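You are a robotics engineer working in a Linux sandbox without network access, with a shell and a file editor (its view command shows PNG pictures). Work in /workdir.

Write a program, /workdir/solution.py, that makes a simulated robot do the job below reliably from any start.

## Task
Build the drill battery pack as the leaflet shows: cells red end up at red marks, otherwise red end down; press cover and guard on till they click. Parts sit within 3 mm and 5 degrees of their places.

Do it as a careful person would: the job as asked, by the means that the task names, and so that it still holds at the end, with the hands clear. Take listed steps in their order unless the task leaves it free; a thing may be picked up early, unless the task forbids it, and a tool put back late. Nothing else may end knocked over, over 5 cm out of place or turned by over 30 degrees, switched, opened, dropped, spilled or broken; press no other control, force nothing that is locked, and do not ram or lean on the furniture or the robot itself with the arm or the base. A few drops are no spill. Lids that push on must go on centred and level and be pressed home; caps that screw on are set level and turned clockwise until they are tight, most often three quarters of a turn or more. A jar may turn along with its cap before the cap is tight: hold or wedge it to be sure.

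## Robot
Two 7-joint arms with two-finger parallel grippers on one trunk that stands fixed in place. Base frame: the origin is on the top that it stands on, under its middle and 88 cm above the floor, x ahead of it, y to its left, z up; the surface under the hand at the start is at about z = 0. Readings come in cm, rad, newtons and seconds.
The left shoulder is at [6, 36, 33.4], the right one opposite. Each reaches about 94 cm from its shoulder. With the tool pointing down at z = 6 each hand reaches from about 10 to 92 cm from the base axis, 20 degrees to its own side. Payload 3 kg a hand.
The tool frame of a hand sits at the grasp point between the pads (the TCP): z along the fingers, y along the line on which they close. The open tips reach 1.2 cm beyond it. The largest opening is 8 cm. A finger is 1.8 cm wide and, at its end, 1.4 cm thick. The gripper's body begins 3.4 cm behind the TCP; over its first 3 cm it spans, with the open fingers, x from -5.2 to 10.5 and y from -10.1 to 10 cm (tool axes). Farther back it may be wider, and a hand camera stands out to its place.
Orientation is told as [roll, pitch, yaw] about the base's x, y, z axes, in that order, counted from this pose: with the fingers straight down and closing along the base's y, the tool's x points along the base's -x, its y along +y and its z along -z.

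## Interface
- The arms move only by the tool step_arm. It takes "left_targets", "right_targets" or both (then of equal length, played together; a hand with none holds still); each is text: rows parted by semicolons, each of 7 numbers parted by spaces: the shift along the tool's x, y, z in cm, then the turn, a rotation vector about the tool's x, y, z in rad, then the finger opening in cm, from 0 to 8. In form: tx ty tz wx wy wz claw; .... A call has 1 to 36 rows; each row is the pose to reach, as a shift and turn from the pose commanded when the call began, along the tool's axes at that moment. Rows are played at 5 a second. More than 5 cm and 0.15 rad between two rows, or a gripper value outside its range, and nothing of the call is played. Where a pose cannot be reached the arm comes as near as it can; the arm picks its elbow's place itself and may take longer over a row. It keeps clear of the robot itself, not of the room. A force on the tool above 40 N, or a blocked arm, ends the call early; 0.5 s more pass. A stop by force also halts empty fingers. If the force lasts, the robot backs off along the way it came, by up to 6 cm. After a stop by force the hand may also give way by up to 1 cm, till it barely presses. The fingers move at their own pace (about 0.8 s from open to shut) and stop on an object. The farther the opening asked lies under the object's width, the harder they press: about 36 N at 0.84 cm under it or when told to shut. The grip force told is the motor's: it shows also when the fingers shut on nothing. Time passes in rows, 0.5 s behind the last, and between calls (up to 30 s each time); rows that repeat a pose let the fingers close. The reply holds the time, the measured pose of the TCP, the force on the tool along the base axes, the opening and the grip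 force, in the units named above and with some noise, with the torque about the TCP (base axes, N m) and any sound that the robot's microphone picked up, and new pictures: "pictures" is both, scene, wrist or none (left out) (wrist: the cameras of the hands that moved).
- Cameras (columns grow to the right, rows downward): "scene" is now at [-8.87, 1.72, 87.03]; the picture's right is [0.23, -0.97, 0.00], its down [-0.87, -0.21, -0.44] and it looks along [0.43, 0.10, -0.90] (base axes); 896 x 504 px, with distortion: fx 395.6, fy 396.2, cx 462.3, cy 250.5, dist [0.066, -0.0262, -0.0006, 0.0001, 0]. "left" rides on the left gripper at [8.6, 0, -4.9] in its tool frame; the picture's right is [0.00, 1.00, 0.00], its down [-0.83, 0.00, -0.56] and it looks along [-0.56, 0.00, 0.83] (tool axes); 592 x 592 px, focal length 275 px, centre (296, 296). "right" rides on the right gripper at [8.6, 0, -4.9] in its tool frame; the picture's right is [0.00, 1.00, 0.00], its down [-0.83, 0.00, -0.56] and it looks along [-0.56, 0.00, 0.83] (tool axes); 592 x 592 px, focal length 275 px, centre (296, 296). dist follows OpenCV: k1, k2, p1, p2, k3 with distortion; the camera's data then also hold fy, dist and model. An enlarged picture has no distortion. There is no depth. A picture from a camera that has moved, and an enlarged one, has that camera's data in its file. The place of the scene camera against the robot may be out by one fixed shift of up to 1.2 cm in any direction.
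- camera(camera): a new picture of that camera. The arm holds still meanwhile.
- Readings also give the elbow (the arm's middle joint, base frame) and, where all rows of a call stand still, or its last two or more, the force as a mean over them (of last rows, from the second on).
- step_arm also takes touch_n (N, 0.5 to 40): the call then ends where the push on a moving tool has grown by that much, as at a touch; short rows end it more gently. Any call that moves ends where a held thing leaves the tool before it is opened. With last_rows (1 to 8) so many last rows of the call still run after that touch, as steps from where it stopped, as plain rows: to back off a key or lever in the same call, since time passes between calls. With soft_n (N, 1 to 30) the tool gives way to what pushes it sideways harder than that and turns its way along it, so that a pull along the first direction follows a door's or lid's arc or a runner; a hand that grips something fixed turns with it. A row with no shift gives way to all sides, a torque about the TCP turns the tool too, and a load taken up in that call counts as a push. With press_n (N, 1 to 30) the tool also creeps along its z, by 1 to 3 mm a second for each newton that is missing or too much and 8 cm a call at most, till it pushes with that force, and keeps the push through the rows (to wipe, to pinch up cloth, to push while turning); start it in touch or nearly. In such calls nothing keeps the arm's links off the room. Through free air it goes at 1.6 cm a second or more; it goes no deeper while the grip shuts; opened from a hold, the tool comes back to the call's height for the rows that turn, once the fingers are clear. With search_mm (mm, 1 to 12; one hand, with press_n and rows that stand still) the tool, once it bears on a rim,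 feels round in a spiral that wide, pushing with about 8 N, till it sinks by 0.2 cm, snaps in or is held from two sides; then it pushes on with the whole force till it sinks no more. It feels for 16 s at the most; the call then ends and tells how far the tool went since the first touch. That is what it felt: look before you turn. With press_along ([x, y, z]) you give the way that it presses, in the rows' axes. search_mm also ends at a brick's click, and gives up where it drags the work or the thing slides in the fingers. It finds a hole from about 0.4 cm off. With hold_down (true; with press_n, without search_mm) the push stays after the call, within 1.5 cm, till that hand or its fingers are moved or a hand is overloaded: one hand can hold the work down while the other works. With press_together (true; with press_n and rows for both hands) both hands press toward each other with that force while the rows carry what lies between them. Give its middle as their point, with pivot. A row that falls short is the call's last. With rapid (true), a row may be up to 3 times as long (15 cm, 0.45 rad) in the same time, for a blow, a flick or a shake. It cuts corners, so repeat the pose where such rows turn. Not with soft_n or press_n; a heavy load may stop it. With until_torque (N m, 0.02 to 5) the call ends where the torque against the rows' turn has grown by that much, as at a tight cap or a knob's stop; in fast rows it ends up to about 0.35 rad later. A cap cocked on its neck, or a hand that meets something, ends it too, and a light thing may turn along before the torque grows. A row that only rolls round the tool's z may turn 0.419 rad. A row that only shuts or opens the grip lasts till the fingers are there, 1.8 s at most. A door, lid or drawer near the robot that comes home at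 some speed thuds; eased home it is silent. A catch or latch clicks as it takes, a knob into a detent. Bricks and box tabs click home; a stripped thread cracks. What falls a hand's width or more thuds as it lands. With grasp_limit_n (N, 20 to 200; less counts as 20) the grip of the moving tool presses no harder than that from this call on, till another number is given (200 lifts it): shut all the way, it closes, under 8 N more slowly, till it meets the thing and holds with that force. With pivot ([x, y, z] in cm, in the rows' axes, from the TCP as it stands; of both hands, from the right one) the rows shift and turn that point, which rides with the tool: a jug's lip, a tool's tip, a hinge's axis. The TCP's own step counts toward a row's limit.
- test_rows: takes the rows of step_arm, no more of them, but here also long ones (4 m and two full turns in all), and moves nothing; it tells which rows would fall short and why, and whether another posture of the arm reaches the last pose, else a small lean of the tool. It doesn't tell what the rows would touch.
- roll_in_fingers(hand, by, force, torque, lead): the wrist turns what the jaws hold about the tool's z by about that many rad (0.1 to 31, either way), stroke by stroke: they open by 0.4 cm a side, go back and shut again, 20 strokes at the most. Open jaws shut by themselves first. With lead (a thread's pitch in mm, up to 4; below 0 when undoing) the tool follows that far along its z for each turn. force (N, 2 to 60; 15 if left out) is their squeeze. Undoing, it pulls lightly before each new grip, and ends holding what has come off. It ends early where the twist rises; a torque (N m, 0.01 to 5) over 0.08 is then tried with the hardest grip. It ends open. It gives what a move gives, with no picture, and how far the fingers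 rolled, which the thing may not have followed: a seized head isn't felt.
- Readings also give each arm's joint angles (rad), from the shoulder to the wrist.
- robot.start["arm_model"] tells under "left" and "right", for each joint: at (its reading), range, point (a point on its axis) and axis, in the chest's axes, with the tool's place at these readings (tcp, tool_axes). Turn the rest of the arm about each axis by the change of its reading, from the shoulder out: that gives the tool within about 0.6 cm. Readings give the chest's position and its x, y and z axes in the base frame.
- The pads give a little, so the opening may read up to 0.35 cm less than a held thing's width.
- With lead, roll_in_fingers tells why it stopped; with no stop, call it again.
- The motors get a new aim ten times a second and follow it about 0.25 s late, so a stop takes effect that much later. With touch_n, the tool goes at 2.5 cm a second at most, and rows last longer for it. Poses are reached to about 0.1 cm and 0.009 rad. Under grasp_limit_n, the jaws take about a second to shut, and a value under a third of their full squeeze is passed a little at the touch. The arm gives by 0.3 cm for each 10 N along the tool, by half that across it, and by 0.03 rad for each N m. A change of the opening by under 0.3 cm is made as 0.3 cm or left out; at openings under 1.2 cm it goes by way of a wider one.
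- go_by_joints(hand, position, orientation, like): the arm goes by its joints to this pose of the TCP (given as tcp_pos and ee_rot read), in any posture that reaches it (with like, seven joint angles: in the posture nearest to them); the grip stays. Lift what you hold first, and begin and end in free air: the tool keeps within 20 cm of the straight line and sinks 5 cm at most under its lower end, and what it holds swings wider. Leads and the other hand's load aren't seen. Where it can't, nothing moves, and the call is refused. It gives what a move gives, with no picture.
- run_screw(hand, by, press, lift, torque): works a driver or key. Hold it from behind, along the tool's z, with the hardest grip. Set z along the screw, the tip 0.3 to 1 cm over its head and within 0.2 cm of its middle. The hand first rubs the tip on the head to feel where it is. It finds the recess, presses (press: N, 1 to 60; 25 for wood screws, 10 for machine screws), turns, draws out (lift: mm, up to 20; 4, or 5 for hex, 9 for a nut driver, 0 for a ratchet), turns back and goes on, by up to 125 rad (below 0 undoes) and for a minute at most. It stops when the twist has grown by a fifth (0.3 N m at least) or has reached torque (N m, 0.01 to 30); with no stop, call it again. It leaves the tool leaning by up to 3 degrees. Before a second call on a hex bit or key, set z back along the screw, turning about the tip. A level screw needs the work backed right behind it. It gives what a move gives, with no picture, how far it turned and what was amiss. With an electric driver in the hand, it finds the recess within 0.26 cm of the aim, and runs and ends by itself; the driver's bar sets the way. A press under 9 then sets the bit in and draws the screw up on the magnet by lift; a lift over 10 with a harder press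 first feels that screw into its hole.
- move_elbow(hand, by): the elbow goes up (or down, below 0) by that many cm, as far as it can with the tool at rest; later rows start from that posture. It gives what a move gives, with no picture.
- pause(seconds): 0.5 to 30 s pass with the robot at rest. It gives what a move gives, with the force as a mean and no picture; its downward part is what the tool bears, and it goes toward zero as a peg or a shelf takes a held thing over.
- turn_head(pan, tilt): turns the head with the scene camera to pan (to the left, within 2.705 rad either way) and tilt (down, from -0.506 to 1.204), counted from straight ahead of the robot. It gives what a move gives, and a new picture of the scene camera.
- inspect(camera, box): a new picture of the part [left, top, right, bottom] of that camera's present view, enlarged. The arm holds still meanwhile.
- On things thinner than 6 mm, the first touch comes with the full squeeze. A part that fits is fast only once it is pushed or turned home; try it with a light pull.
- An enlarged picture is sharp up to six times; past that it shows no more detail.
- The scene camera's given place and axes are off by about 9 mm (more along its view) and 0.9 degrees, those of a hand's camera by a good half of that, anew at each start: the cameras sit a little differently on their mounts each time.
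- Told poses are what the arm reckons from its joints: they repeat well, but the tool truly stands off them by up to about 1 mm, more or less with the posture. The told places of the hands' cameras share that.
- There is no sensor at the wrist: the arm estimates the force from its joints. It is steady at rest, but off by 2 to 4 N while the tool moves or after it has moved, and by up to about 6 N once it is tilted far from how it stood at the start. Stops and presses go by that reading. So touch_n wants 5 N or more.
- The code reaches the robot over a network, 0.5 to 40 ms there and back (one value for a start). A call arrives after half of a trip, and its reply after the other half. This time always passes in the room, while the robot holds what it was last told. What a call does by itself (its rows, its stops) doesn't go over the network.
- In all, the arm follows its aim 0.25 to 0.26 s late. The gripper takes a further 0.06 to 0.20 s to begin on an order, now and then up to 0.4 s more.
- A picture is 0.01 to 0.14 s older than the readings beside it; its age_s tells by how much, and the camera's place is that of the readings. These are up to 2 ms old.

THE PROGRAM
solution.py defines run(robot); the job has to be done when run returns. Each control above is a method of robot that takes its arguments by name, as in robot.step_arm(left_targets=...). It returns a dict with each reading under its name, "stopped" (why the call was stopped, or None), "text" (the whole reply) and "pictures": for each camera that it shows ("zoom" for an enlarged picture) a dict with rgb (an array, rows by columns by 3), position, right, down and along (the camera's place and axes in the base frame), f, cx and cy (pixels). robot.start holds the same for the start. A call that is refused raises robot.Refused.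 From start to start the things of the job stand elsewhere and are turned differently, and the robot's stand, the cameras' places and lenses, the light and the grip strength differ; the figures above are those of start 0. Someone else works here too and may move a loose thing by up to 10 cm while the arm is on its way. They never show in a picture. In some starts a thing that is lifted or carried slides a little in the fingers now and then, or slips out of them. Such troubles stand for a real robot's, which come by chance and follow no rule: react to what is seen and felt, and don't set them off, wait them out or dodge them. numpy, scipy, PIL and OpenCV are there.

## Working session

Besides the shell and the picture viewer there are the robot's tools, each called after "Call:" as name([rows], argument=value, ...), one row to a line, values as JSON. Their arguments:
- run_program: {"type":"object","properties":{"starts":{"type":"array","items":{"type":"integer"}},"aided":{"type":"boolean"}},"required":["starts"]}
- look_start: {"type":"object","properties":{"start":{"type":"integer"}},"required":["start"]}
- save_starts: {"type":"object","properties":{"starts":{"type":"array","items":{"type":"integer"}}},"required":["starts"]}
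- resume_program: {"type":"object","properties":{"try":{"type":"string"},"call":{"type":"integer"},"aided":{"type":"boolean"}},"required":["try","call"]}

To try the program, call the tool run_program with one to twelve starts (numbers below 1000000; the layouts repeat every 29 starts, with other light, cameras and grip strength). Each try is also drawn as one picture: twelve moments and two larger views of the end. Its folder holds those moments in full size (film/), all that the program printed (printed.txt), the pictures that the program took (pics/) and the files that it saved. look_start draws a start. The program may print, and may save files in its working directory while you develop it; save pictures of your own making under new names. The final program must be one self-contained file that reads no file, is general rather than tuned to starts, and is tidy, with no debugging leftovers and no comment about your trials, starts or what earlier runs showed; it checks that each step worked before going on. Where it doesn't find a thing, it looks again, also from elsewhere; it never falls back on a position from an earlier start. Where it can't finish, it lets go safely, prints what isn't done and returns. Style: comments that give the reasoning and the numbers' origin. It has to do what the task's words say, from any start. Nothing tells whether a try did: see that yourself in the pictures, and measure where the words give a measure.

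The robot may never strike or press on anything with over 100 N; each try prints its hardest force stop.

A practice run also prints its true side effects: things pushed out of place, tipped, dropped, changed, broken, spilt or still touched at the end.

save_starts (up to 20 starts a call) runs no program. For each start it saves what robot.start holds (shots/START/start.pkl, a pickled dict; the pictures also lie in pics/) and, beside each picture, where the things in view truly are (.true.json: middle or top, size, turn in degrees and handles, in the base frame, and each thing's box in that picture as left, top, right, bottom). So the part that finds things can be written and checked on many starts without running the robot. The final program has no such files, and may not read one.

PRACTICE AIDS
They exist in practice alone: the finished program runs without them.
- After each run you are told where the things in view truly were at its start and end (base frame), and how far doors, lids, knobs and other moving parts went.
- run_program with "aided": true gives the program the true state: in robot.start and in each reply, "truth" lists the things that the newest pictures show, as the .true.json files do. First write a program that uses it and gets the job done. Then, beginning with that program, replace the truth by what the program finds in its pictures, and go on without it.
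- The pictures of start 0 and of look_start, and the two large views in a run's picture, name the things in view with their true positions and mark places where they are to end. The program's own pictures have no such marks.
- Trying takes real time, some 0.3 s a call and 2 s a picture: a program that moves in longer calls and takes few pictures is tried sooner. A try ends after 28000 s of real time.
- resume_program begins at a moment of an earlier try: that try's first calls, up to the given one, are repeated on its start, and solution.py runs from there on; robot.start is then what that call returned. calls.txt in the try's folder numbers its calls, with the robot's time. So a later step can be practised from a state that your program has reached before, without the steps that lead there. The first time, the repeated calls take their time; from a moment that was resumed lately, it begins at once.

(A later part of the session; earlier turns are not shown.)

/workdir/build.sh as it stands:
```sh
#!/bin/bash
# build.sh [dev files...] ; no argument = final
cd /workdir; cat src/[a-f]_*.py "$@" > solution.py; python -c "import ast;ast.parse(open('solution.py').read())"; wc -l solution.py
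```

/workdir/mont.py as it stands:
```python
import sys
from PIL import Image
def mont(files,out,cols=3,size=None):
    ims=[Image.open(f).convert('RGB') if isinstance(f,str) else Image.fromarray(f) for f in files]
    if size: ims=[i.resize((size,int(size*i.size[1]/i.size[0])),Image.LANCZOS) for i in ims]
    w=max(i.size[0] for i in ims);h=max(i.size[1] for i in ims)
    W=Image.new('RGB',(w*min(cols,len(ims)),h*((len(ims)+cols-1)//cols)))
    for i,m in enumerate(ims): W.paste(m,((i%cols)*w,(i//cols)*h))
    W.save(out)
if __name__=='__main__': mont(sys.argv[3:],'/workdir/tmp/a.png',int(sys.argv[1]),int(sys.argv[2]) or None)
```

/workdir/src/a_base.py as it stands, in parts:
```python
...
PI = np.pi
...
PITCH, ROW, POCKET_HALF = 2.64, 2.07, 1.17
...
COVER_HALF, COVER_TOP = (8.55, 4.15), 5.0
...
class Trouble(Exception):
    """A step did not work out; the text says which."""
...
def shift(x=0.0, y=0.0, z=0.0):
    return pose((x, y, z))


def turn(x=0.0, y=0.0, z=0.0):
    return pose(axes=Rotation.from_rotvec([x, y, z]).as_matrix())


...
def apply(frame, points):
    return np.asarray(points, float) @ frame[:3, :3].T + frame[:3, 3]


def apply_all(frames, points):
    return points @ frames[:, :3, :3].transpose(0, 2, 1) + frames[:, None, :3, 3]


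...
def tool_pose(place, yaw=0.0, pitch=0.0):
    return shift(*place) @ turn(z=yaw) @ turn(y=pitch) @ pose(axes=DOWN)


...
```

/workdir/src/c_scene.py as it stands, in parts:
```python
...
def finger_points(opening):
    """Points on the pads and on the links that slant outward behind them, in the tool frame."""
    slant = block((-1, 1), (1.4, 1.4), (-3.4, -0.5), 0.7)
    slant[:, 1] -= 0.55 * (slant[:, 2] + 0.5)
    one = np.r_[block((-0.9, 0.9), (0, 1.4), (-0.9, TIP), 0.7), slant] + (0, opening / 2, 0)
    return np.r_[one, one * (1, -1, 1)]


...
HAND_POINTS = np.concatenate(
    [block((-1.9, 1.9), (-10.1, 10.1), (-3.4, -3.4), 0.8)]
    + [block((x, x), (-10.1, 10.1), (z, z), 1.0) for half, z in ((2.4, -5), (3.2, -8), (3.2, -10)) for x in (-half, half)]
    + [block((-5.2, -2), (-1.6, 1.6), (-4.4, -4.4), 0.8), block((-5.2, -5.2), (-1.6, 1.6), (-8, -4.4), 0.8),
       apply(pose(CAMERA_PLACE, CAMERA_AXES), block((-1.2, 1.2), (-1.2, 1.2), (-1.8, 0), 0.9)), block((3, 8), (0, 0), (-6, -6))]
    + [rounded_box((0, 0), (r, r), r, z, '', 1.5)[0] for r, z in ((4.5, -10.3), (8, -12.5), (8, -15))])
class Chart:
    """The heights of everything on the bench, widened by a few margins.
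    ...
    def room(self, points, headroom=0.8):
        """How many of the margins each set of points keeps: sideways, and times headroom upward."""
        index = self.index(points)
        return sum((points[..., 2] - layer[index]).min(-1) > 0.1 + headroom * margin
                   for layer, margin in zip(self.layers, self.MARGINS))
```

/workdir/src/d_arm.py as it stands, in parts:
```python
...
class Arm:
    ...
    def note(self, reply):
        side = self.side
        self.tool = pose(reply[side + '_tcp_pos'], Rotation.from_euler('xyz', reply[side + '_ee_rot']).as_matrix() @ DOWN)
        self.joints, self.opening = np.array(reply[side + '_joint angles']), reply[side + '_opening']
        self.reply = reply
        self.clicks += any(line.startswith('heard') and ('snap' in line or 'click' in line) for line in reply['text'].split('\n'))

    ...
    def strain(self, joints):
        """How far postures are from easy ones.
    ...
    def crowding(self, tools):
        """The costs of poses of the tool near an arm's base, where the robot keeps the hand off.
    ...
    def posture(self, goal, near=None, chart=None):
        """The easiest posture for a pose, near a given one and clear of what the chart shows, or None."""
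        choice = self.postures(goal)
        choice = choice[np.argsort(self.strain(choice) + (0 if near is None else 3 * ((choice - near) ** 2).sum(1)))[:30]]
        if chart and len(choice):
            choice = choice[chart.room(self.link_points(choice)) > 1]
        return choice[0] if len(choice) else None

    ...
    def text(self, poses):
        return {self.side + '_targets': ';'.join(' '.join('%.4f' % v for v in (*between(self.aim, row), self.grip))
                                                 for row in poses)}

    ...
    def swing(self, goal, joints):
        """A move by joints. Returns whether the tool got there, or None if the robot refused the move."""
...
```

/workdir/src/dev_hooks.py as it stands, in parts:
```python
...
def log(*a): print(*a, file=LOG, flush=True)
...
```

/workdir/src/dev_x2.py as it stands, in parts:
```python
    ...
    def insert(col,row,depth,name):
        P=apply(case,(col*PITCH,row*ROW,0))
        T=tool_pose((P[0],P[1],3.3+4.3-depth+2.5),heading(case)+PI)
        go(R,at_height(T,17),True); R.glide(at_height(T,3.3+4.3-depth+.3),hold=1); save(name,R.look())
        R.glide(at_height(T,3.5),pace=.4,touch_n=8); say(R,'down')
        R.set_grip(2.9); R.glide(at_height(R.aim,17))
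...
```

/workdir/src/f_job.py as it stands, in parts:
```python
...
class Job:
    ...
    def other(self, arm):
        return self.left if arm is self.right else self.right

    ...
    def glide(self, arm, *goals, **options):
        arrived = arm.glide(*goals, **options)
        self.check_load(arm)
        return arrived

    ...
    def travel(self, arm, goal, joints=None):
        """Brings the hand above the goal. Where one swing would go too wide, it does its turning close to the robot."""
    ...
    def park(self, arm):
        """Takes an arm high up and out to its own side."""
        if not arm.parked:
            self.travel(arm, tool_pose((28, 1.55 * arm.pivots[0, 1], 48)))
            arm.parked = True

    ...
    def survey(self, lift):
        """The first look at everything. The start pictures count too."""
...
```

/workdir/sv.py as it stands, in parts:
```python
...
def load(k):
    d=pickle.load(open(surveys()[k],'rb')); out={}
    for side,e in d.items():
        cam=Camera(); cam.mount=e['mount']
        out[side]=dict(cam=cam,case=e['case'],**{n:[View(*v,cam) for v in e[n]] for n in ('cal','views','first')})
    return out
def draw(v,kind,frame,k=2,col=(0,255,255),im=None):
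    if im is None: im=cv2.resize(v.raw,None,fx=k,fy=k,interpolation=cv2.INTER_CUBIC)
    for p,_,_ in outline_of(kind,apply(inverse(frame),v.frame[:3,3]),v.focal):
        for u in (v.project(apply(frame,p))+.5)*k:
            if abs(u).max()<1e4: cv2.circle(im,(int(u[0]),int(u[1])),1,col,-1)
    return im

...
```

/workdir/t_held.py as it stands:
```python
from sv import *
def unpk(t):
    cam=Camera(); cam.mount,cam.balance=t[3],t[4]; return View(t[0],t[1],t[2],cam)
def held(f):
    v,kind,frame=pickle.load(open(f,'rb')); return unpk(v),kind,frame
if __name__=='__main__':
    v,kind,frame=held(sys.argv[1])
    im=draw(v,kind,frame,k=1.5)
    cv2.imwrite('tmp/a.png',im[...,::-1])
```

View /workdir/tmp/a.png

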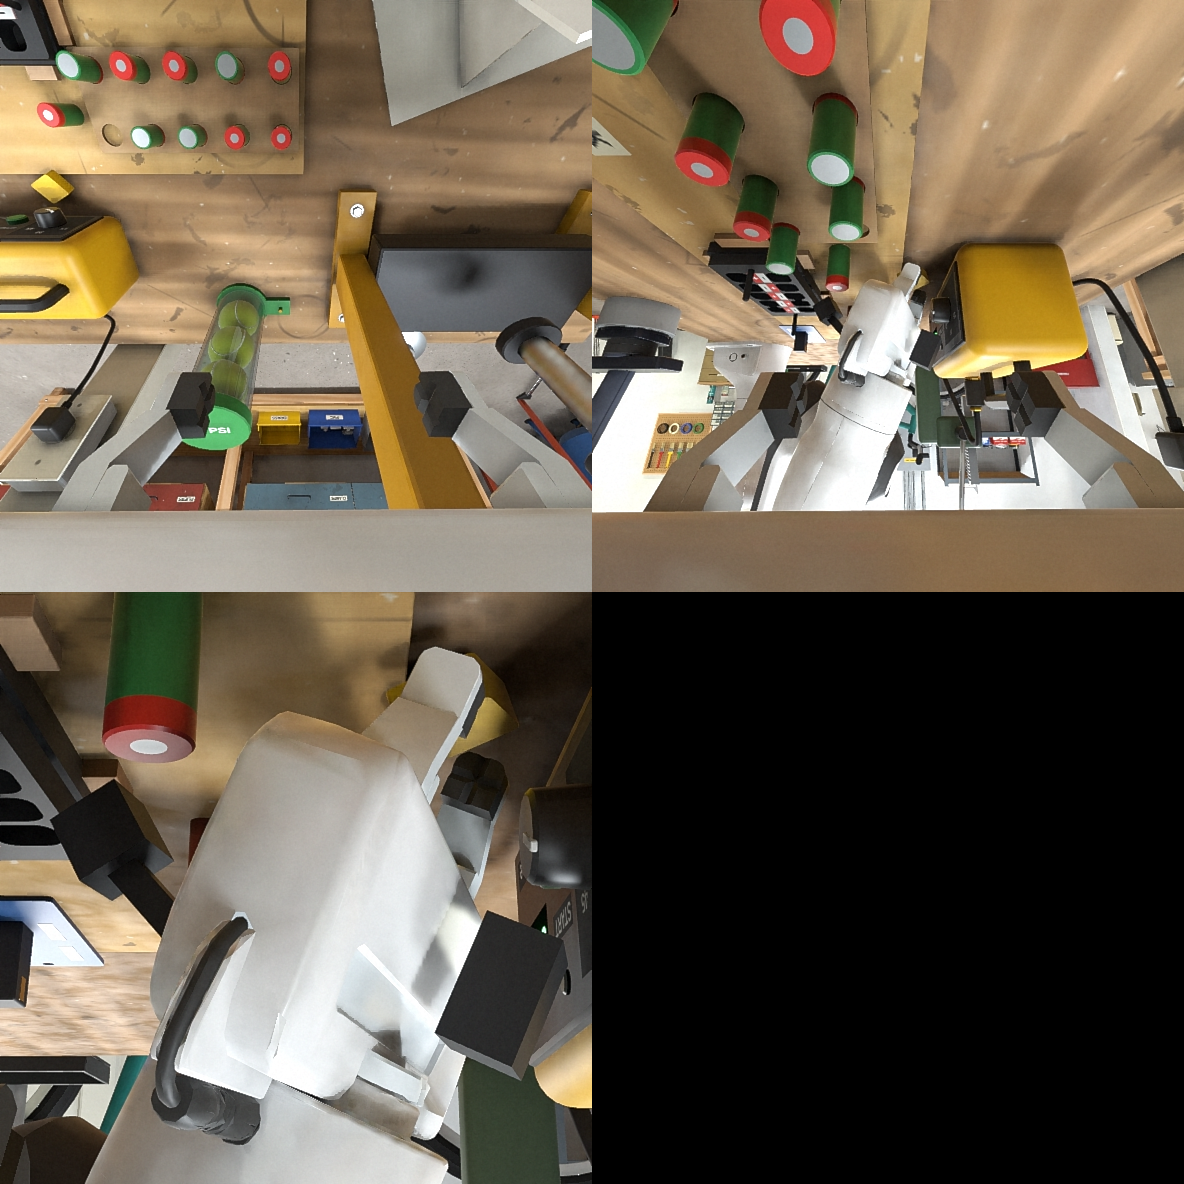

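```bash
cd /workdir && cat > src/dev_x9.py <<'E'
def _run(robot):
    job = Job(robot); R, L = job.arms
    me = next(i for i, k in enumerate((3, 4, 16, 21)) if np.allclose(pickle.load(open('/workdir/shots/%d/start.pkl' % k, 'rb'))['right_tcp_pos'], robot.start['right_tcp_pos'], atol=0.02))
    job.survey(0); sc = job.scene
    cover = next(p for p in sc.parts if p.kind == 'cover')
    P = HAND_POINTS
    cam = P[(P[:, 0] > 7) & (P[:, 2] > -9)]; box = P[(P[:, 0] < -4.9) & (P[:, 2] > -9)]
    end = P[(P[:, 1] > 9.5) & (P[:, 2] > -11)]
    cases = [[('cam', p, r) for p, r in ((-0.45, 0), (-0.2, 0), (0.15, 0), (-0.45, 0.3), (-0.45, -0.3), (-0.75, 0))],
             [('cam', p, r) for p, r in ((-1.0, 0), (-1.25, 0), (-1.5, 0), (-1.25, 0.3), (-1.8, 0))],
             [('box', p, r) for p, r in ((0, 0), (0.3, 0), (0.6, 0), (0.6, 0.2), (0.9, 0), (1.1, 0))],
             [('end', p, r) for p, r in ((0, 0), (0.4, 0.3), (-0.4, 0.3), (0, 0.4), (0, 0.8), (0.8, 0.5))]][me]
    chart = Chart(sc)
    for name, pitch, roll in cases:
        group = dict(cam=cam, box=box, end=end)[name]
        base = turn(x=-roll) @ tool_pose((0, 0, 0), 0, pitch)
        low = apply(base, group); low = low[low[:, 2] < low[:, 2].min() + 0.05].mean(0)
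        spots = [apply(cover.frame, (x, y, COVER_TOP)) for x, y in ((-5, 0), (-7, 0), (-7.6, 0), (-5, 3.2), (-5, -3.2), (-5, 2), (-5, -2))]
        tools = np.array([shift(*s) @ turn(z=yaw) @ shift(*-low) @ base for s in spots for yaw in np.arange(0, 2 * PI, PI / 12)])
        rest = np.r_[np.array([p for p in P if np.linalg.norm(group - p, axis=1).min() > 1.5]), finger_points(0)]
        good = tools[chart.room(apply_all(shift(z=-0.2) @ tools, rest), 0) >= 3]
        best = None
        for arm in job.arms:
            for t in good:
                q = arm.posture(t, chart=chart)
                if q is None: continue
                c = arm.strain(q[None])[0] + arm.crowding(t[None])[0] + max(t[0, 3] - 45, 0)
                if best is None or c < best[0]: best = (c, arm, t, q)
        if best is None or best[0] > 8: log('PROBE', name, pitch, roll, 'none', len(good), best and best[0]); continue
        c, arm, t, q = best
        try:
            job.park(job.other(arm)); job.travel(arm, shift(z=5) @ t, q); arm.grip = 0
            if not arm.glide(shift(z=2.2) @ t, hold=2): raise Trouble('no')
            ok = arm.glide(shift(z=-0.6) @ t, pace=0.12, touch_n=6)
            r = robot.pause(seconds=1.0); arm.note(r)
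            pts = apply(arm.tool, group)
            log('PROBE', name, pitch, roll, arm.side, 'touched', not ok, 'model gap %.2f' % (pts[:, 2].min() - 5.9), 'down in tool', -arm.tool[2, :3], 'support %.2f' % (arm.tool[2, 3] - 5.9), r[arm.side + '_contact_force'], r[arm.side + '_torque'])
            arm.glide(shift(z=6) @ t)
        except Trouble as e: log('PROBE fail', name, pitch, roll)
E
./build.sh src/dev_hooks.py src/dev_x9.py
```

```text
1861 solution.py
```

Call:
run_program(starts=[3,4,16,21])

```text
start 3: the program ran to its end; ended at 161 s after 76 calls; force stops 0; side effects: none; picture: runs/031_start3/film.png
truly, at the start (base frame, cm): pack cell middle [32.3, 44.8, 3.1], turned -90.0 degrees; pack cell middle [32.3, 39.6, 3.1], turned 90.0 degrees; pack cell middle [32.3, 34.4, 3.1], turned -90.0 degrees; pack cell middle [32.3, 29.2, 3.1], turned -90.0 degrees; pack cell middle [32.3, 24.0, 3.1], turned 90.0 degrees; pack cell middle [38.5, 44.8, 3.1], turned -90.0 degrees; pack cell middle [38.5, 39.6, 3.1], turned -90.0 degrees; pack cell middle [38.5, 34.4, 3.1], turned 90.0 degrees; pack cell middle [38.5, 29.2, 3.1], turned 90.0 degrees; pack cell middle [36.4, 20.0, 3.1], turned -80.0 degrees; link plate middle [22.8, -16.3, 3.2], turned 88.0 degrees; pack cover middle [37.9, -6.1, 4.5], turned 83.0 degrees; contact guard middle [44.5, 13.7, 1.3], turned -65.0 degrees; tire inflator air chuck middle [54.0, 2.0, 14.3], turned -90.0 degrees; tire inflator plug middle [69.7, 15.0, 20.0], turned -90.0 degrees; ball pressurizer cap middle [65.0, 37.0, 22.8], turned 90.0 degrees
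truly, at the end (base frame, cm): pack cell middle [32.3, 44.8, 3.1], turned -90.0 degrees; pack cell middle [32.3, 39.6, 3.1], turned 90.0 degrees; pack cell middle [32.3, 34.4, 3.1], turned -90.0 degrees; pack cell middle [32.3, 29.2, 3.1], turned -90.0 degrees; pack cell middle [32.3, 24.0, 3.1], turned 90.0 degrees; pack cell middle [38.5, 44.8, 3.1], turned -90.0 degrees; pack cell middle [38.5, 39.6, 3.1], turned -90.0 degrees; pack cell middle [38.5, 34.4, 3.1], turned 90.0 degrees; pack cell middle [38.5, 29.2, 3.1], turned 90.0 degrees; pack cell middle [36.4, 20.0, 3.1], turned -80.0 degrees; link plate middle [22.8, -16.3, 3.2], turned 88.0 degrees; pack cover middle [37.9, -6.1, 4.5], turned 83.0 degrees; contact guard middle [44.5, 13.7, 1.3], turned -65.0 degrees; battery case middle [27.8, 13.0, 3.8], turned -90.0 degrees; tire inflator air chuck middle [54.0, 2.0, 14.3], turned -90.0 degrees; battery job board middle [31.8, 13.0, 0.8], turned -90.0 degrees
truly, parts that move: hydraulic press ram slides from 0 (shut) to 70 (open) mm: 0 at the start, 0 to 0 on the way, 0 at the end; tire inflator pressure dial turns from 0 (shut) to 120 (open) degrees: 0 at the start, 0 to 0 on the way, 0 at the end; tire inflator start button slides from 0 (shut) to 4 (open) mm: -0 at the start, -0 to -0 on the way, -0 at the end; bench vise moving jaw slides from -40 (shut) to 59 (open) mm: 0 at the start, 0 to 0 on the way, 0 at the end; bronze bushing slides from 0 (shut) to 17 (open) mm: 0 at the start, 0 to 0 on the way, 0 at the end

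start 4: the program ran to its end; ended at 141 s after 72 calls; force stops 0; side effects: none; picture: runs/031_start4/film.png
truly, at the start (base frame, cm): pack cell middle [32.3, 44.8, 3.1], turned -90.0 degrees; pack cell middle [32.3, 39.6, 3.1], turned 90.0 degrees; pack cell middle [28.8, 34.6, 3.1], turned -135.0 degrees; pack cell middle [29.0, 28.0, 3.1], turned 154.0 degrees; pack cell middle [32.3, 24.0, 3.1], turned 90.0 degrees; pack cell middle [44.3, 37.3, 2.2], turned 171.0 degrees; pack cell middle [38.5, 39.6, 3.1], turned -90.0 degrees; pack cell middle [38.5, 34.4, 3.1], turned 90.0 degrees; pack cell middle [38.5, 29.2, 3.1], turned 90.0 degrees; pack cell middle [37.0, 12.9, 3.1], turned -93.0 degrees; link plate middle [22.1, -10.9, 3.2], turned 17.0 degrees; pack cover middle [37.4, -9.2, 4.5], turned -90.0 degrees; contact guard middle [35.4, 18.3, 1.7], turned 53.0 degrees; tire inflator air chuck middle [54.0, 2.0, 14.3], turned -90.0 degrees; tire inflator plug middle [69.7, 15.0, 20.0], turned -90.0 degrees; hydraulic press ram middle [57.0, 72.0, 26.8], slid to 0.0 (shut 0.0, open 7.0)
truly, at the end (base frame, cm): pack cell middle [32.3, 44.8, 3.1], turned -90.0 degrees; pack cell middle [32.3, 39.6, 3.1], turned 90.0 degrees; pack cell middle [28.8, 34.6, 3.1], turned -135.0 degrees; pack cell middle [29.0, 28.0, 3.1], turned 154.0 degrees; pack cell middle [32.3, 24.0, 3.1], turned 90.0 degrees; pack cell middle [44.3, 37.3, 2.2], turned 171.0 degrees; pack cell middle [38.5, 39.6, 3.1], turned -90.0 degrees; pack cell middle [38.5, 34.4, 3.1], turned 90.0 degrees; pack cell middle [38.5, 29.2, 3.1], turned 90.0 degrees; pack cell middle [37.0, 12.9, 3.1], turned -93.0 degrees; link plate middle [22.1, -10.9, 3.2],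 turned 17.0 degrees; pack cover middle [37.4, -9.2, 4.5], turned -90.0 degrees; contact guard middle [35.4, 18.3, 1.7], turned 53.0 degrees; tire inflator air chuck middle [54.0, 2.0, 14.3], turned -90.0 degrees; tire inflator hose middle [54.1, -10.4, 6.2]; battery case middle [27.8, 13.0, 3.8], turned -90.0 degrees
truly, parts that move: hydraulic press ram slides from 0 (shut) to 70 (open) mm: 0 at the start, 0 to 0 on the way, 0 at the end; arbor press lever turns from 0 (shut) to 110 (open) degrees: -0 at the start, -0 to -0 on the way, -0 at the end; tire inflator pressure dial turns from 0 (shut) to 120 (open) degrees: 0 at the start, 0 to 0 on the way, 0 at the end; tire inflator start button slides from 0 (shut) to 4 (open) mm: -0 at the start, -0 to -0 on the way, -0 at the end

start 16: the program ran to its end; ended at 126 s after 71 calls; force stops 0; side effects: none; picture: runs/031_start16/film.png
truly, at the start (base frame, cm): pack cell middle [32.3, 44.8, 3.1], turned -90.0 degrees; pack cell middle [32.3, 39.6, 3.1], turned 90.0 degrees; pack cell middle [32.3, 34.4, 3.1], turned -90.0 degrees; pack cell middle [32.3, 29.2, 3.1], turned -90.0 degrees; pack cell middle [32.3, 24.0, 3.1], turned 90.0 degrees; pack cell middle [30.3, 49.4, 2.2], turned -75.0 degrees; pack cell middle [38.5, 39.6, 3.1], turned -90.0 degrees; pack cell middle [38.5, 34.4, 3.1], turned 90.0 degrees; pack cell middle [38.5, 29.2, 3.1], turned 90.0 degrees; pack cell middle [39.9, 16.2, 3.1], turned 126.0 degrees; link plate middle [22.5, -16.1, 3.2], turned 126.0 degrees; pack cover middle [37.4, -9.2, 4.5], turned -90.0 degrees; contact guard middle [23.2, 0.3, 1.7], turned 170.0 degrees; tire inflator plug middle [69.7, 15.0, 20.0], turned -90.0 degrees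; hydraulic press ram middle [57.0, 72.0, 26.8], slid to 0.0 (shut 0.0, open 7.0); tire inflator air chuck middle [54.0, 2.0, 14.3], turned -90.0 degrees
truly, at the end (base frame, cm): pack cell middle [32.3, 44.8, 3.1], turned -90.0 degrees; pack cell middle [32.3, 39.6, 3.1], turned 90.0 degrees; pack cell middle [32.3, 34.4, 3.1], turned -90.0 degrees; pack cell middle [32.3, 29.2, 3.1], turned -90.0 degrees; pack cell middle [32.3, 24.0, 3.1], turned 90.0 degrees; pack cell middle [30.3, 49.4, 2.2], turned -75.0 degrees; pack cell middle [38.5, 39.6, 3.1], turned -90.0 degrees; pack cell middle [38.5, 34.4, 3.1], turned 90.0 degrees; pack cell middle [38.5, 29.2, 3.1], turned 90.0 degrees; pack cell middle [39.9, 16.2, 3.1], turned 126.0 degrees; link plate middle [22.5, -16.1, 3.2], turned 126.0 degrees; pack cover middle [37.4, -9.2, 4.5], turned -90.0 degrees; contact guard middle [27.7, -8.0, 1.7], turned 158.0 degrees; battery case middle [27.8, 13.0, 3.8], turned -90.0 degrees; battery job board middle [31.8, 13.0, 0.8], turned -90.0 degrees; tire inflator start button middle [47.9, 10.0, 4.8], slid to -0.0 (shut 0.0, open 0.4)
truly, parts that move: hydraulic press ram slides from 0 (shut) to 70 (open) mm: 0 at the start, 0 to 0 on the way, 0 at the end; tire inflator pressure dial turns from 0 (shut) to 120 (open) degrees: 0 at the start, 0 to 0 on the way, 0 at the end; tire inflator start button slides from 0 (shut) to 4 (open) mm: -0 at the start, -0 to -0 on the way, -0 at the end

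start 21: the program ran to its end; ended at 137 s after 73 calls; force stops 0; side effects: none; picture: runs/031_start21/film.png
truly, at the start (base frame, cm): pack cell middle [28.7, 45.6, 3.1], turned -27.0 degrees; pack cell middle [32.3, 39.6, 3.1], turned 90.0 degrees; pack cell middle [32.3, 34.4, 3.1], turned -90.0 degrees; pack cell middle [28.3, 26.2, 3.1], turned -114.0 degrees; pack cell middle [32.3, 24.0, 3.1], turned 90.0 degrees; pack cell middle [37.0, 49.4, 2.2], turned -168.0 degrees; pack cell middle [38.5, 39.6, 3.1], turned -90.0 degrees; pack cell middle [38.5, 34.4, 3.1], turned 90.0 degrees; pack cell middle [38.5, 29.2, 3.1], turned 90.0 degrees; pack cell middle [38.5, 24.0, 3.1], turned -90.0 degrees; link plate middle [26.0, -9.2, 3.2], turned -90.0 degrees; pack cover middle [37.4, -9.2, 4.5], turned -90.0 degrees; contact guard middle [36.2, 12.9, 1.7], turned -75.0 degrees; tire inflator air chuck middle [54.0, 2.0, 14.3], turned -90.0 degrees; tire inflator plug middle [69.7, 15.0, 20.0], turned -90.0 degrees; tire inflator middle [53.8, 10.0, 8.2], turned -90.0 degrees
truly, at the end (base frame, cm): pack cell middle [28.7, 45.6, 3.1], turned -27.0 degrees; pack cell middle [32.3, 39.6, 3.1], turned 90.0 degrees; pack cell middle [32.3, 34.4, 3.1], turned -90.0 degrees; pack cell middle [28.3, 26.2, 3.1], turned -114.0 degrees; pack cell middle [32.3, 24.0, 3.1], turned 90.0 degrees; pack cell middle [37.0, 49.4, 2.2], turned -168.0 degrees; pack cell middle [38.5, 39.6, 3.1], turned -90.0 degrees; pack cell middle [38.5, 34.4, 3.1], turned 90.0 degrees; pack cell middle [38.5, 29.2, 3.1], turned 90.0 degrees; pack cell middle [38.5, 24.0, 3.1], turned -90.0 degrees; link plate middle [26.0, -9.2, 3.2], turned -90.0 degrees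; pack cover middle [37.4, -9.2, 4.5], turned -90.0 degrees; contact guard middle [36.2, 12.9, 1.7], turned -75.0 degrees; tire inflator hose middle [54.1, -10.4, 6.2]; tire inflator air chuck middle [54.0, 2.0, 14.3], turned -90.0 degrees; tire inflator start button middle [47.9, 10.0, 4.8], slid to -0.0 (shut 0.0, open 0.4)
truly, parts that move: hydraulic press ram slides from 0 (shut) to 70 (open) mm: 0 at the start, 0 to 0 on the way, 0 at the end; tire inflator start button slides from 0 (shut) to 4 (open) mm: -0 at the start, -0 to -0 on the way, -0 at the end; tire inflator pressure dial turns from 0 (shut) to 120 (open) degrees: 0 at the start, 0 to 0 on the way, 0 at the end; arbor press lever turns from 0 (shut) to 110 (open) degrees: -0 at the start, -0 to -0 on the way, -0 at the end; bench vise moving jaw slides from -40 (shut) to 59 (open) mm: 0 at the start, 0 to 0 on the way, 0 at the end
```

```bash
cd /workdir && grep -h -E 'PROBE|Trace|Error' runs/031_start*/log.txt | cut -c1-220
```

```text
PROBE box 0 0 none 0 None
PROBE box 0.3 0 left touched True model gap -0.14 down in tool [-0.291 -0.002  0.957] support -2.84 [0.8, 0.2, -0.1] [-0.1, 0.22, -0.12]
PROBE box 0.6 0 left touched True model gap -0.11 down in tool [-0.561  0.002  0.828] support -0.84 [0.7, 1.0, 1.5] [-0.29, -0.01, -0.08]
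PROBE box 0.6 0.2 left touched True model gap -0.13 down in tool [-0.551  0.198  0.811] support -0.52 [1.7, -0.9, 1.7] [-0.29, 0.06, -0.18]
PROBE box 0.9 0 left touched True model gap -0.09 down in tool [-0.781 -0.003  0.624] support 1.23 [1.0, 0.5, 1.5] [-0.18, 0.1, -0.17]
PROBE box 1.1 0 left touched True model gap -0.12 down in tool [-0.89  -0.002  0.455] support 2.51 [1.8, -0.1, 2.9] [-0.25, -0.08, -0.03]
PROBE end 0 0 none 0 None
PROBE end 0.4 0.3 left touched False model gap -0.61 down in tool [-0.373  0.295  0.88 ] support 0.08 [0.8, 0.1, 2.7] [-0.11, -0.1, 0.2]
PROBE end -0.4 0.3 left touched False model gap -0.59 down in tool [0.372 0.291 0.881] support 0.06 [0.6, 0.0, 2.9] [-0.11, -0.15, 0.14]
PROBE end 0 0.4 right touched True model gap -0.41 down in tool [-0.     0.386  0.923] support 0.35 [1.1, -0.2, -0.6] [-0.04, 0.15, 0.09]
PROBE end 0 0.8 right touched False model gap -0.62 down in tool [-0.002  0.716  0.698] support 4.24 [1.5, 1.2, 0.5] [-0.03, 0.04, 0.19]
PROBE end 0.8 0.5 right touched False model gap -0.62 down in tool [-0.628  0.48   0.612] support 3.34 [1.4, 1.5, -0.2] [-0.2, 0.05, 0.26]
PROBE cam -0.45 0 left touched False model gap -0.56 down in tool [ 0.435 -0.002  0.9  ] support -0.19 [-2.2, 0.4, 2.1] [-0.1, -0.21, 0.07]
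PROBE cam -0.2 0 left touched False model gap -0.56 down in tool [0.198 0.002 0.98 ] support -2.80 [-0.8, -0.9, 1.5] [0.17, -0.08, 0.11]
PROBE cam 0.15 0 none 0 None
PROBE cam -0.45 0.3 left touched False model gap -0.60 down in tool [0.413 0.298 0.861] support 0.09 [-0.6, 0.4, 0.9] [-0.09, -0.01, 0.24]
PROBE cam -0.45 -0.3 right touched False model gap -0.60 down in tool [ 0.418 -0.297  0.859] support 0.14 [1.5, -0.3, 4.5] [0.19, -0.05, 0.02]
PROBE cam -0.75 0 left touched False model gap -0.55 down in tool [0.679 0.002 0.734] support 2.87 [-0.8, -0.2, 0.4] [0.03, 0.02, 0.15]
PROBE cam -1.0 0 right touched False model gap -0.43 down in tool [ 0.835 -0.002  0.55 ] support 5.28 [-0.4, -0.6, 2.3] [0.12, -0.02, -0.04]
PROBE cam -1.25 0 right touched True model gap -0.12 down in tool [0.946 0.001 0.323] support 8.07 [-1.2, 0.2, 0.4] [0.03, 0.08, -0.03]
PROBE cam -1.5 0 left touched True model gap 0.11 down in tool [ 0.997 -0.001  0.071] support 10.29 [0.1, 3.1, -1.1] [-0.08, 0.49, 0.0]
PROBE cam -1.25 0.3 left touched True model gap -0.21 down in tool [0.904 0.298 0.308] support 7.97 [-0.5, 3.1, -0.6] [-0.05, 0.43, 0.01]
PROBE cam -1.8 0 right touched True model gap 0.54 down in tool [ 0.975  0.001 -0.223] support 12.15 [-0.9, -0.3, 2.2] [0.18, -0.09, 0.15]
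```

```bash
cd /workdir && grep -h ' cal ' runs/031_start{3,4}/log.txt | cut -c1-150; grep -B14 -A9 -m1 'route 17.7 guard' runs/029_start173/log.txt | cut -c1-300; echo; grep -A14 -m1 'route 16.8 guard' runs/029_start172/log.txt | cut -c1-300; grep -v '^  #' runs/029_start173/log.txt | sed -n '1,90p' | grep -E 'route|TROUBLE|found|STEP (pl|co|gu)' | cut -c1-250
```

```text
 cal left [27.81  13.027  3.308] -1.5719973060212875 [ 0.092  0.371  0.301 -0.008  0.003 -0.001]
 cal right [27.847 12.961  3.337] -1.5712769631116899 [ 0.41   0.637 -0.991  0.005 -0.007  0.001]
 cal left [27.71  13.037  3.262] -1.5678293726294723 [ 0.415  0.293 -0.102  0.     0.005  0.   ]
 cal right [27.787 13.025  3.274] -1.5705395277038419 [ 0.046 -0.117 -0.361  0.002  0.005 -0.   ]
  press_home True
  #248 480.4 step r [27.75 10.33  8.55] o3.98 F [1.1, -1.0, 2.1] q [ 1.2  0.3 -0.1  2.4  0.   0.4  1.1]  
  #249 481.7 step r [27.73 10.38 16.07] o3.98 F [1.3, -0.8, 0.7] q [ 1.2  0.2 -0.1  2.4  0.   0.6  1.1]  
STEP guard after call 249 cpu 33
 SHOVE guard [20.462 31.148  0.828] r c1.0 tilt0.35 yaw150 [24.427 37.807  2.804] [-0.5   -0.866  0.   ] [-3.499 -6.062  0.   ]
  go_by_joints REFUSED it found no way there; nothing moved right [24.4 37.8 16. ] [ 0.   -0.35  2.62] [ 1.2  0.8  0.   1.3  0.4  1.  -1.6]
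  #250 512.7 step r [27.74 10.38 22.07] o3.98 F [0.7, -0.2, 0.4] q [ 1.2  0.  -0.1  2.3  0.   0.8  1.1]  
  #251 517.0 go_b r [24.41 37.85 22.01] o3.98 F [0.9, -1.3, 2.2] q [ 1.2  0.8  0.1  1.3  0.3  1.1 -1.5]  
  #252 520.2 step r [24.44 37.82  8.82] o7.98 F [0.4, -0.1, 1.7] q [ 0.6  1.3  1.   1.3 -0.7  1.  -1.1]  
  #253 camera
  refit 0.94 [-0.022 -0.108  0.059] [ 0.029  0.005 -0.051]
  #255 523.5 step r [24.67 37.4   3.07] o7.98 F [1.4, -0.3, 2.0] q [ 0.6  1.3  0.9  1.3 -0.7  0.8 -1.1] {'touch_n': 8} 
  #256 530.3 step r [20.92 31.    3.09] o7.98 F [2.2, -0.6, 1.6] q [ 0.5  1.2  0.9  1.7 -0.8  0.7 -0.9] {'touch_n': 8} 
  #257 532.2 step r [21.45 31.79  9.01] o7.98 F [2.3, -0.5, 1.6] q [ 0.4  1.1  1.   1.7 -0.8  0.7 -1. ]  
 route 17.7 guard [17.  25.   0.9] [-0.37 -0.    0.93] r c7.5 tilt0.45 yaw105 gap 8 -> r c0.1 tilt0.45 yaw-180
  #258 537.1 step r [21.43 31.79 34.29] o7.98 F [1.8, -0.9, 0.8] q [ 0.3  0.9  1.3  1.6 -0.6  1.1 -1. ]  right hand out of reach, approached as far as the arm can: row 7 (row 7: the arm would meet the other arm; short by 1.8 cm and 0.0 rad)
 TROUBLE the right hand was stopped on its way up
STEP guard after call 258 cpu 70
 route 22.0 guard [17.  25.   0.9] [-0.37 -0.    0.93] r c13.9 tilt0.45 yaw111 gap 8 -> r c0.3 tilt0.45 yaw-180
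  #259 561.1 step r [21.44 31.8  34.25] o7.98 F [1.9, -0.9, 0.9] q [ 0.3  0.9  1.3  1.6 -0.6  1.1 -1. ]  right hand out of reach, approached as far as the arm can: row 1 (row 1: the arm would meet the other arm; short by 2.8 cm and 0.0 rad)
 TROUBLE the right hand was stopped on its way up
STEP guard after call 259 cpu 93
 route 26.7 guard [17.  25.   0.9] [-0.37 -0.    0.93] r c16.5 tilt0.45 yaw105 gap 8 -> r c0.1 tilt0.45 yaw-180
  #260 582.1 step r [21.44 31.81 34.26] o7.98 F [1.7, -0.7, 0.9] q [ 0.3  0.9  1.3  1.6 -0.6  1.1 -1. ]  right hand out of reach, approached as far as the arm can: row 1 (row 1: the arm would meet the other arm; short by 2.9 cm and 0.0 rad)

 route 16.8 guard [19.7 28.2  0.6] [-0.36  0.04  0.93] r c8.4 tilt0.45 yaw176 gap 8 -> r c0.7 tilt0.45 yaw-90
  go_by_joints REFUSED it found no way there; nothing moved right [19.3 27.1 16. ] [-0.   -0.45  3.07] [ 1.2  0.6  0.1  1.7  0.5  1.  -2.1]
  #228 395.3 step r [27.9  10.48 21.95] o3.98 F [0.0, -0.4, -1.7] q [ 1.2  0.1 -0.   2.3  0.   0.8  1.1]  
  #229 400.3 go_b r [19.31 27.11 22.02] o3.98 F [-0.6, 1.1, 0.6] q [ 1.2  0.5  0.1  1.7  0.4  1.1 -2. ]  
  #230 402.9 step r [19.27 27.08  8.25] o7.98 F [-1.0, 0.9, -0.1] q [ 0.6  0.9  0.7  1.7 -0.1  0.8 -1.8]  
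  #231 camera
  refit 1.00 [-0.08  -0.048 -0.108] [ 0.011 -0.012  0.002]
  #233 406.3 step r [19.26 27.06  2.19] o7.98 F [-1.5, 1.4, 0.9] q [ 0.7  1.   0.7  1.7 -0.2  0.8 -1.8] {'touch_n': 8} 
  #234 407.8 step r [19.29 27.06  2.23] o3.37 F [-0.1, 3.1, 3.8] q [ 0.7  1.   0.7  1.7 -0.2  0.8 -1.8]  
 ASIDE
  #235 409.6 step r [19.28 27.04 24.57] o3.37 F [-1.5, 0.3, -1.1] q [ 0.5  0.6  0.9  1.7 -0.   1.1 -1.7]  right hand out of reach, approached as far as the arm can: row 6 (row 6: the arm would meet the other arm; short by 1.5 cm and 0.0 rad)
 TROUBLE the right hand was stopped on its way up
 ASIDE
  #236 410.6 step r [19.26 27.07 24.56] o3.37 F [-1.5, 0.3, -1.1] q [ 0.5  0.6  0.9  1.7 -0.   1.1 -1.7]  right hand out of reach, approached as far as the arm can: row 1 (row 1: the arm would meet the other arm; short by 2.7 cm and 0.0 rad)
 TROUBLE the right hand was stopped on its way up
 found True [('co', 37.4, -9.3, 1.0), ('pl', 18.8, -10.6, 1.0), ('gu', 20.5, 31.1, 0.92), ('ce', 32.3, 44.8, 1.0), ('ce', 38.5, 39.6, 1.0), ('ce', 32.3, 29.2, 1.0), ('ce', 39.9, 20.8, 1.0), ('ce', 38.5, 44.8, 1.0), ('ce', 32.3, 34.4, 1.0), ('ce', 32.
 route 0.5 cell [32.3 23.9  3. ] [ 0.  0. -1.] r c0.1 tilt0.00 yaw45 gap 1.4 -> r c0.4 tilt0.00 yaw0
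 route 0.3 cell [32.3 29.2  3. ] [-0.  0.  1.] r c0.1 tilt0.00 yaw1 gap 1.4 -> r c0.2 tilt0.00 yaw90
 route 0.2 cell [38.5 29.2  3. ] [ 0.  0. -1.] r c0.1 tilt0.00 yaw91 gap 1.4 -> r c0.1 tilt0.00 yaw90
 route 0.2 cell [32.3 34.4  3. ] [0. 0. 1.] r c0.1 tilt0.00 yaw89 gap 1.4 -> r c0.1 tilt0.00 yaw90
  go_by_joints REFUSED it found no way there; nothing moved right [32.3 34.4 16. ] [-0.    0.    1.56] [ 1.2  0.8  0.   1.3 -0.   1.1 -0.3]
 route 1.2 cell [38.5 34.4  3.1] [-0.  0. -1.] r c0.3 tilt0.00 yaw90 gap 1.4 -> r c0.9 tilt0.00 yaw90
 route 0.9 cell [39.9 20.8  3.1] [0. 0. 1.] r c0.1 tilt0.25 yaw120 gap 1.4 -> r c0.5 tilt0.25 yaw0
 route 3.1 cell [32.3 39.6  3. ] [-0.  0. -1.] r c1.1 tilt0.25 yaw-88 gap 1.4 -> r c1.7 tilt0.25 yaw-90
 route 2.6 cell [38.5 39.6  3. ] [0. 0. 1.] r c0.5 tilt0.25 yaw-103 gap 1.4 -> r c1.9 tilt0.25 yaw-90
 route 4.6 cell [38.5 44.8  3.1] [0. 0. 1.] l c0.3 tilt0.25 yaw61 gap 1.4 -> r c1.6 tilt0.00 yaw-90
 route 4.4 cell [32.3 44.8  3.1] [0. 0. 1.] l c1.0 tilt0.45 yaw-16 gap 1.4 -> l c2.6 tilt0.45 yaw-90
 TROUBLE the left hand has no room to set the cell down
 route 2.0 cell [29.2 -5.5  3.3] [-0. -0.  1.] r c0.1 tilt0.00 yaw-45 gap 1.4 -> r c1.9 tilt0.00 yaw90
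STEP plate after call 214 cpu 31
 route 2.2 plate [ 18.8 -10.6   0.7] [-0.09  0.    1.  ] l c1.7 tilt0.19 yaw33 gap 1.4 -> l c0.3 tilt0.25 yaw-90
STEP cover after call 231 cpu 32
 route 1.2 cover [37.4 -9.3  0.9] [-0. -0.  1.] r c0.6 tilt0.00 yaw-0 gap 1.4 -> r c0.6 tilt0.00 yaw0
STEP guard after call 249 cpu 33
  go_by_joints REFUSED it found no way there; nothing moved right [24.4 37.8 16. ] [ 0.   -0.35  2.62] [ 1.2  0.8  0.   1.3  0.4  1.  -1.6]
```

```bash
cd /workdir && cat > tmp/hv.py <<'E'
import sys; sys.path.insert(0,'/workdir')
from t_held import *
from mont import mont
ims=[]
for f in sys.argv[2:]:
    v,kind,frame=held('runs/'+f+'.pkl'); ims.append(draw(v,kind,frame,k=1))
mont(ims,'tmp/a.png',int(sys.argv[1]),400)
E
python tmp/hv.py 3 029_start158/held301 029_start158/held303 029_start158/held307 029_start165/held335 029_start165/held337 029_start165/held344 029_start165/held354 029_start167/held210 029_start167/held215
```

```text
(no output)
```

View /workdir/tmp/a.png

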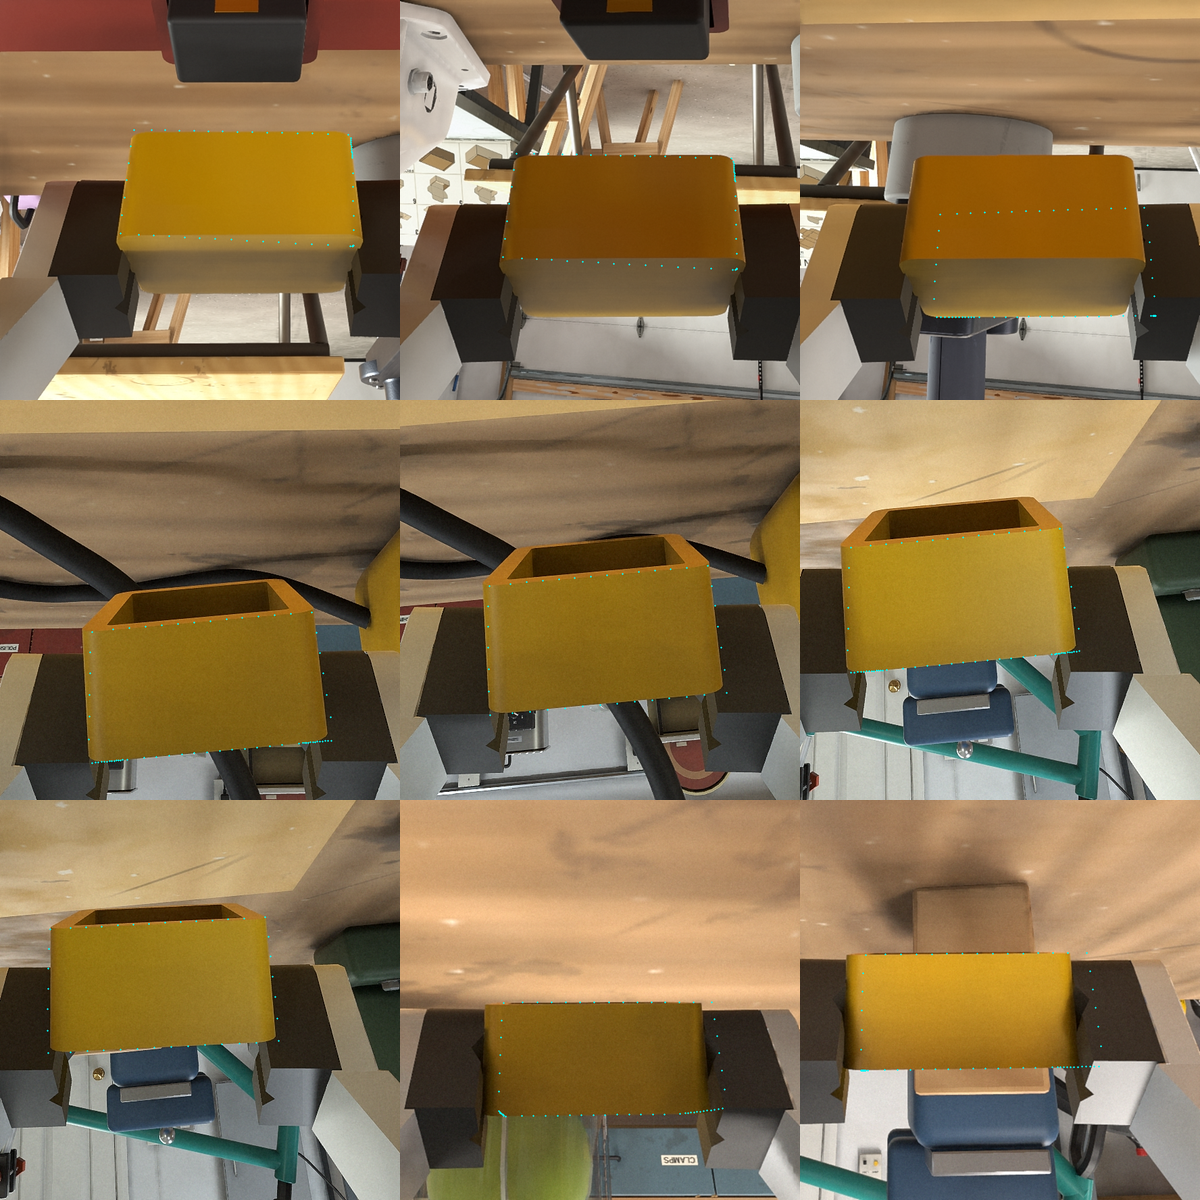

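```bash
cd /workdir && cat > src/dev_x10.py <<'E'
import re
def _run(robot):
    job = Job(robot); R, L = job.arms
    for arm in job.arms:
        if arm.aim[0, 3] > 40: arm.glide(shift(x=38 - arm.aim[0, 3]) @ arm.aim, pace=4)
    job.park(L)
    base = np.array([6, 36, 0.])
    def at(r, b, z, yaw, pitch): return tool_pose(base + (r * np.cos(b), r * np.sin(b), z), b + yaw, pitch)
    for pb, pr, pz in ((0.73, 30, 48), (1.15, 32, 55), (1.57, 32, 55), (2.0, 32, 55), (2.45, 35, 60), (1.15, 48, 60), (2.0, 48, 60)):
        goal = at(pr, pb, pz, 0, 0)
        q = L.posture(goal, L.joints); ok = L.swing(goal, q)
        log('PARK', pb, pr, pz, ok, L.joints.round(1))
        for b in (-0.4, 0.2):
            for name, yaw, pitch in (('vert', PI, 0), ('lean', PI, -0.45)):
                start = at(30, b, 30, yaw, pitch); q = R.posture(start)
                if q is None: log('no', b, name); continue
                if not R.swing(start, q): log('no swing', b, name); continue
                row = []
                for z in (2.5, 8, 16, 24, 32, 40):
                    txt = robot.r.test_rows(**R.text([at(30, b, z, yaw, pitch)] + [at(r, b, z, yaw, pitch) for r in range(28, 7, -1)]))['text']
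                    m = re.search(r'row (\d+): ([^;]*); short by ([\d.]+)', txt)
                    row.append('%4.1f%s' % (30 - int(m[1]) + float(m[3]), 'O' if 'other' in m[2] else '?') if m else txt[:150])
                log('  ROW', b, name, *row)
        R.swing(tool_pose((36, 0, 35), PI / 2), R.posture(tool_pose((36, 0, 35), PI / 2)))
E
./build.sh src/dev_hooks.py src/dev_x10.py
```

```text
1846 solution.py
```

Call:
run_program(starts=[3])

```text
start 3: the program ran to its end; ended at 58 s after 115 calls; force stops 0; side effects: none; picture: runs/032_start3/film.png
truly, at the start (base frame, cm): pack cell middle [32.3, 44.8, 3.1], turned -90.0 degrees; pack cell middle [32.3, 39.6, 3.1], turned 90.0 degrees; pack cell middle [32.3, 34.4, 3.1], turned -90.0 degrees; pack cell middle [32.3, 29.2, 3.1], turned -90.0 degrees; pack cell middle [32.3, 24.0, 3.1], turned 90.0 degrees; pack cell middle [38.5, 44.8, 3.1], turned -90.0 degrees; pack cell middle [38.5, 39.6, 3.1], turned -90.0 degrees; pack cell middle [38.5, 34.4, 3.1], turned 90.0 degrees; pack cell middle [38.5, 29.2, 3.1], turned 90.0 degrees; pack cell middle [36.4, 20.0, 3.1], turned -80.0 degrees; link plate middle [22.8, -16.3, 3.2], turned 88.0 degrees; pack cover middle [37.9, -6.1, 4.5], turned 83.0 degrees; contact guard middle [44.5, 13.7, 1.3], turned -65.0 degrees; tire inflator air chuck middle [54.0, 2.0, 14.3], turned -90.0 degrees; tire inflator plug middle [69.7, 15.0, 20.0], turned -90.0 degrees; ball pressurizer cap middle [65.0, 37.0, 22.8], turned 90.0 degrees
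truly, at the end (base frame, cm): pack cell middle [32.3, 44.8, 3.1], turned -90.0 degrees; pack cell middle [32.3, 39.6, 3.1], turned 90.0 degrees; pack cell middle [32.3, 34.4, 3.1], turned -90.0 degrees; pack cell middle [32.3, 29.2, 3.1], turned -90.0 degrees; pack cell middle [32.3, 24.0, 3.1], turned 90.0 degrees; pack cell middle [38.5, 44.8, 3.1], turned -90.0 degrees; pack cell middle [38.5, 39.6, 3.1], turned -90.0 degrees; pack cell middle [38.5, 34.4, 3.1], turned 90.0 degrees; pack cell middle [38.5, 29.2, 3.1], turned 90.0 degrees; pack cell middle [36.4, 20.0, 3.1], turned -80.0 degrees; link plate middle [22.8, -16.3, 3.2], turned 88.0 degrees; pack cover middle [37.9, -6.1, 4.5], turned 83.0 degrees; contact guard middle [44.5, 13.7, 1.3], turned -65.0 degrees; tire inflator air chuck middle [54.0, 2.0, 14.3], turned -90.0 degrees; tire inflator start button middle [47.9, 10.0, 4.8], slid to -0.0 (shut 0.0, open 0.4); tire inflator pressure dial middle [47.2, 15.5, 6.0], turned to 0.0 degrees (shut 0.0, open 120.0)
truly, parts that move: hydraulic press ram slides from 0 (shut) to 70 (open) mm: 0 at the start, 0 to 0 on the way, 0 at the end; tire inflator start button slides from 0 (shut) to 4 (open) mm: -0 at the start, -0 to -0 on the way, -0 at the end; tire inflator pressure dial turns from 0 (shut) to 120 (open) degrees: 0 at the start, 0 to 0 on the way, 0 at the end
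```

```bash
cd /workdir && grep -v '^  #' runs/032_start3/log.txt | cut -c1-260
```

```text
PARK 0.73 30 48 True [-0.9 -0.8  0.1  2.4  0.1  1.6 -0.1]
  ROW -0.4 vert 16.2O 18.0O 19.0O 19.5O 19.5O 17.7O
  ROW -0.4 lean 14.0? 14.0? 10.9O 15.9O 16.4O 14.6O
no 0.2 vert
no 0.2 lean
PARK 1.15 32 55 True [-1.1 -0.7 -0.   2.1 -0.   1.7  0. ]
  ROW -0.4 vert 17.0O 19.0O 19.9O 20.0O 20.4O 17.0O
  ROW -0.4 lean 13.8? 13.9? 11.9O 16.6O 17.3O 15.0O
no 0.2 vert
no 0.2 lean
PARK 1.57 32 55 True [-1.2 -0.7 -0.2  2.1 -0.1  1.7  0.2]
  ROW -0.4 vert 17.2O 20.0O 19.9O 20.9O 20.6O 17.9O
  ROW -0.4 lean 13.9? 13.2? 12.0O 16.9O 17.5O 14.5O
no 0.2 vert
no 0.2 lean
PARK 2.0 32 55 True [-1.4 -0.8 -0.3  2.1 -0.2  1.7  0.3]
  ROW -0.4 vert 17.4O 19.4O 20.0O 21.0O 22.0O 19.9O
  ROW -0.4 lean 13.6O 13.7? 12.2O 16.9O 17.5O 14.9O
no 0.2 vert
no 0.2 lean
PARK 2.45 35 60 True [-1.6 -0.7 -0.5  1.9 -0.3  1.8  0.4]
  ROW -0.4 vert 16.6O 18.7O 19.9O 20.0O 20.9O 19.9O
  ROW -0.4 lean 13.2? 13.9? 11.9O 16.5O 17.1O 15.0O
no 0.2 vert
no 0.2 lean
PARK 1.15 48 60 True [-1.2 -0.2  0.   1.6  0.   1.7 -0. ]
  ROW -0.4 vert 16.9O 20.0O 19.7O 19.9O 20.6O 16.6O
  ROW -0.4 lean 14.0O 13.6? 11.7O 16.5O 17.6O 14.5O
no 0.2 vert
no 0.2 lean
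PARK 2.0 48 60 True [-1.5 -0.2 -0.5  1.6 -0.1  1.7  0.1]
  ROW -0.4 vert 16.2O 18.7O 19.6O 19.6O 20.4O 16.0O
  ROW -0.4 lean 13.2? 13.2? 11.5O 16.4O 17.4O 15.1O
no 0.2 vert
no 0.2 lean
END cpu 1
```

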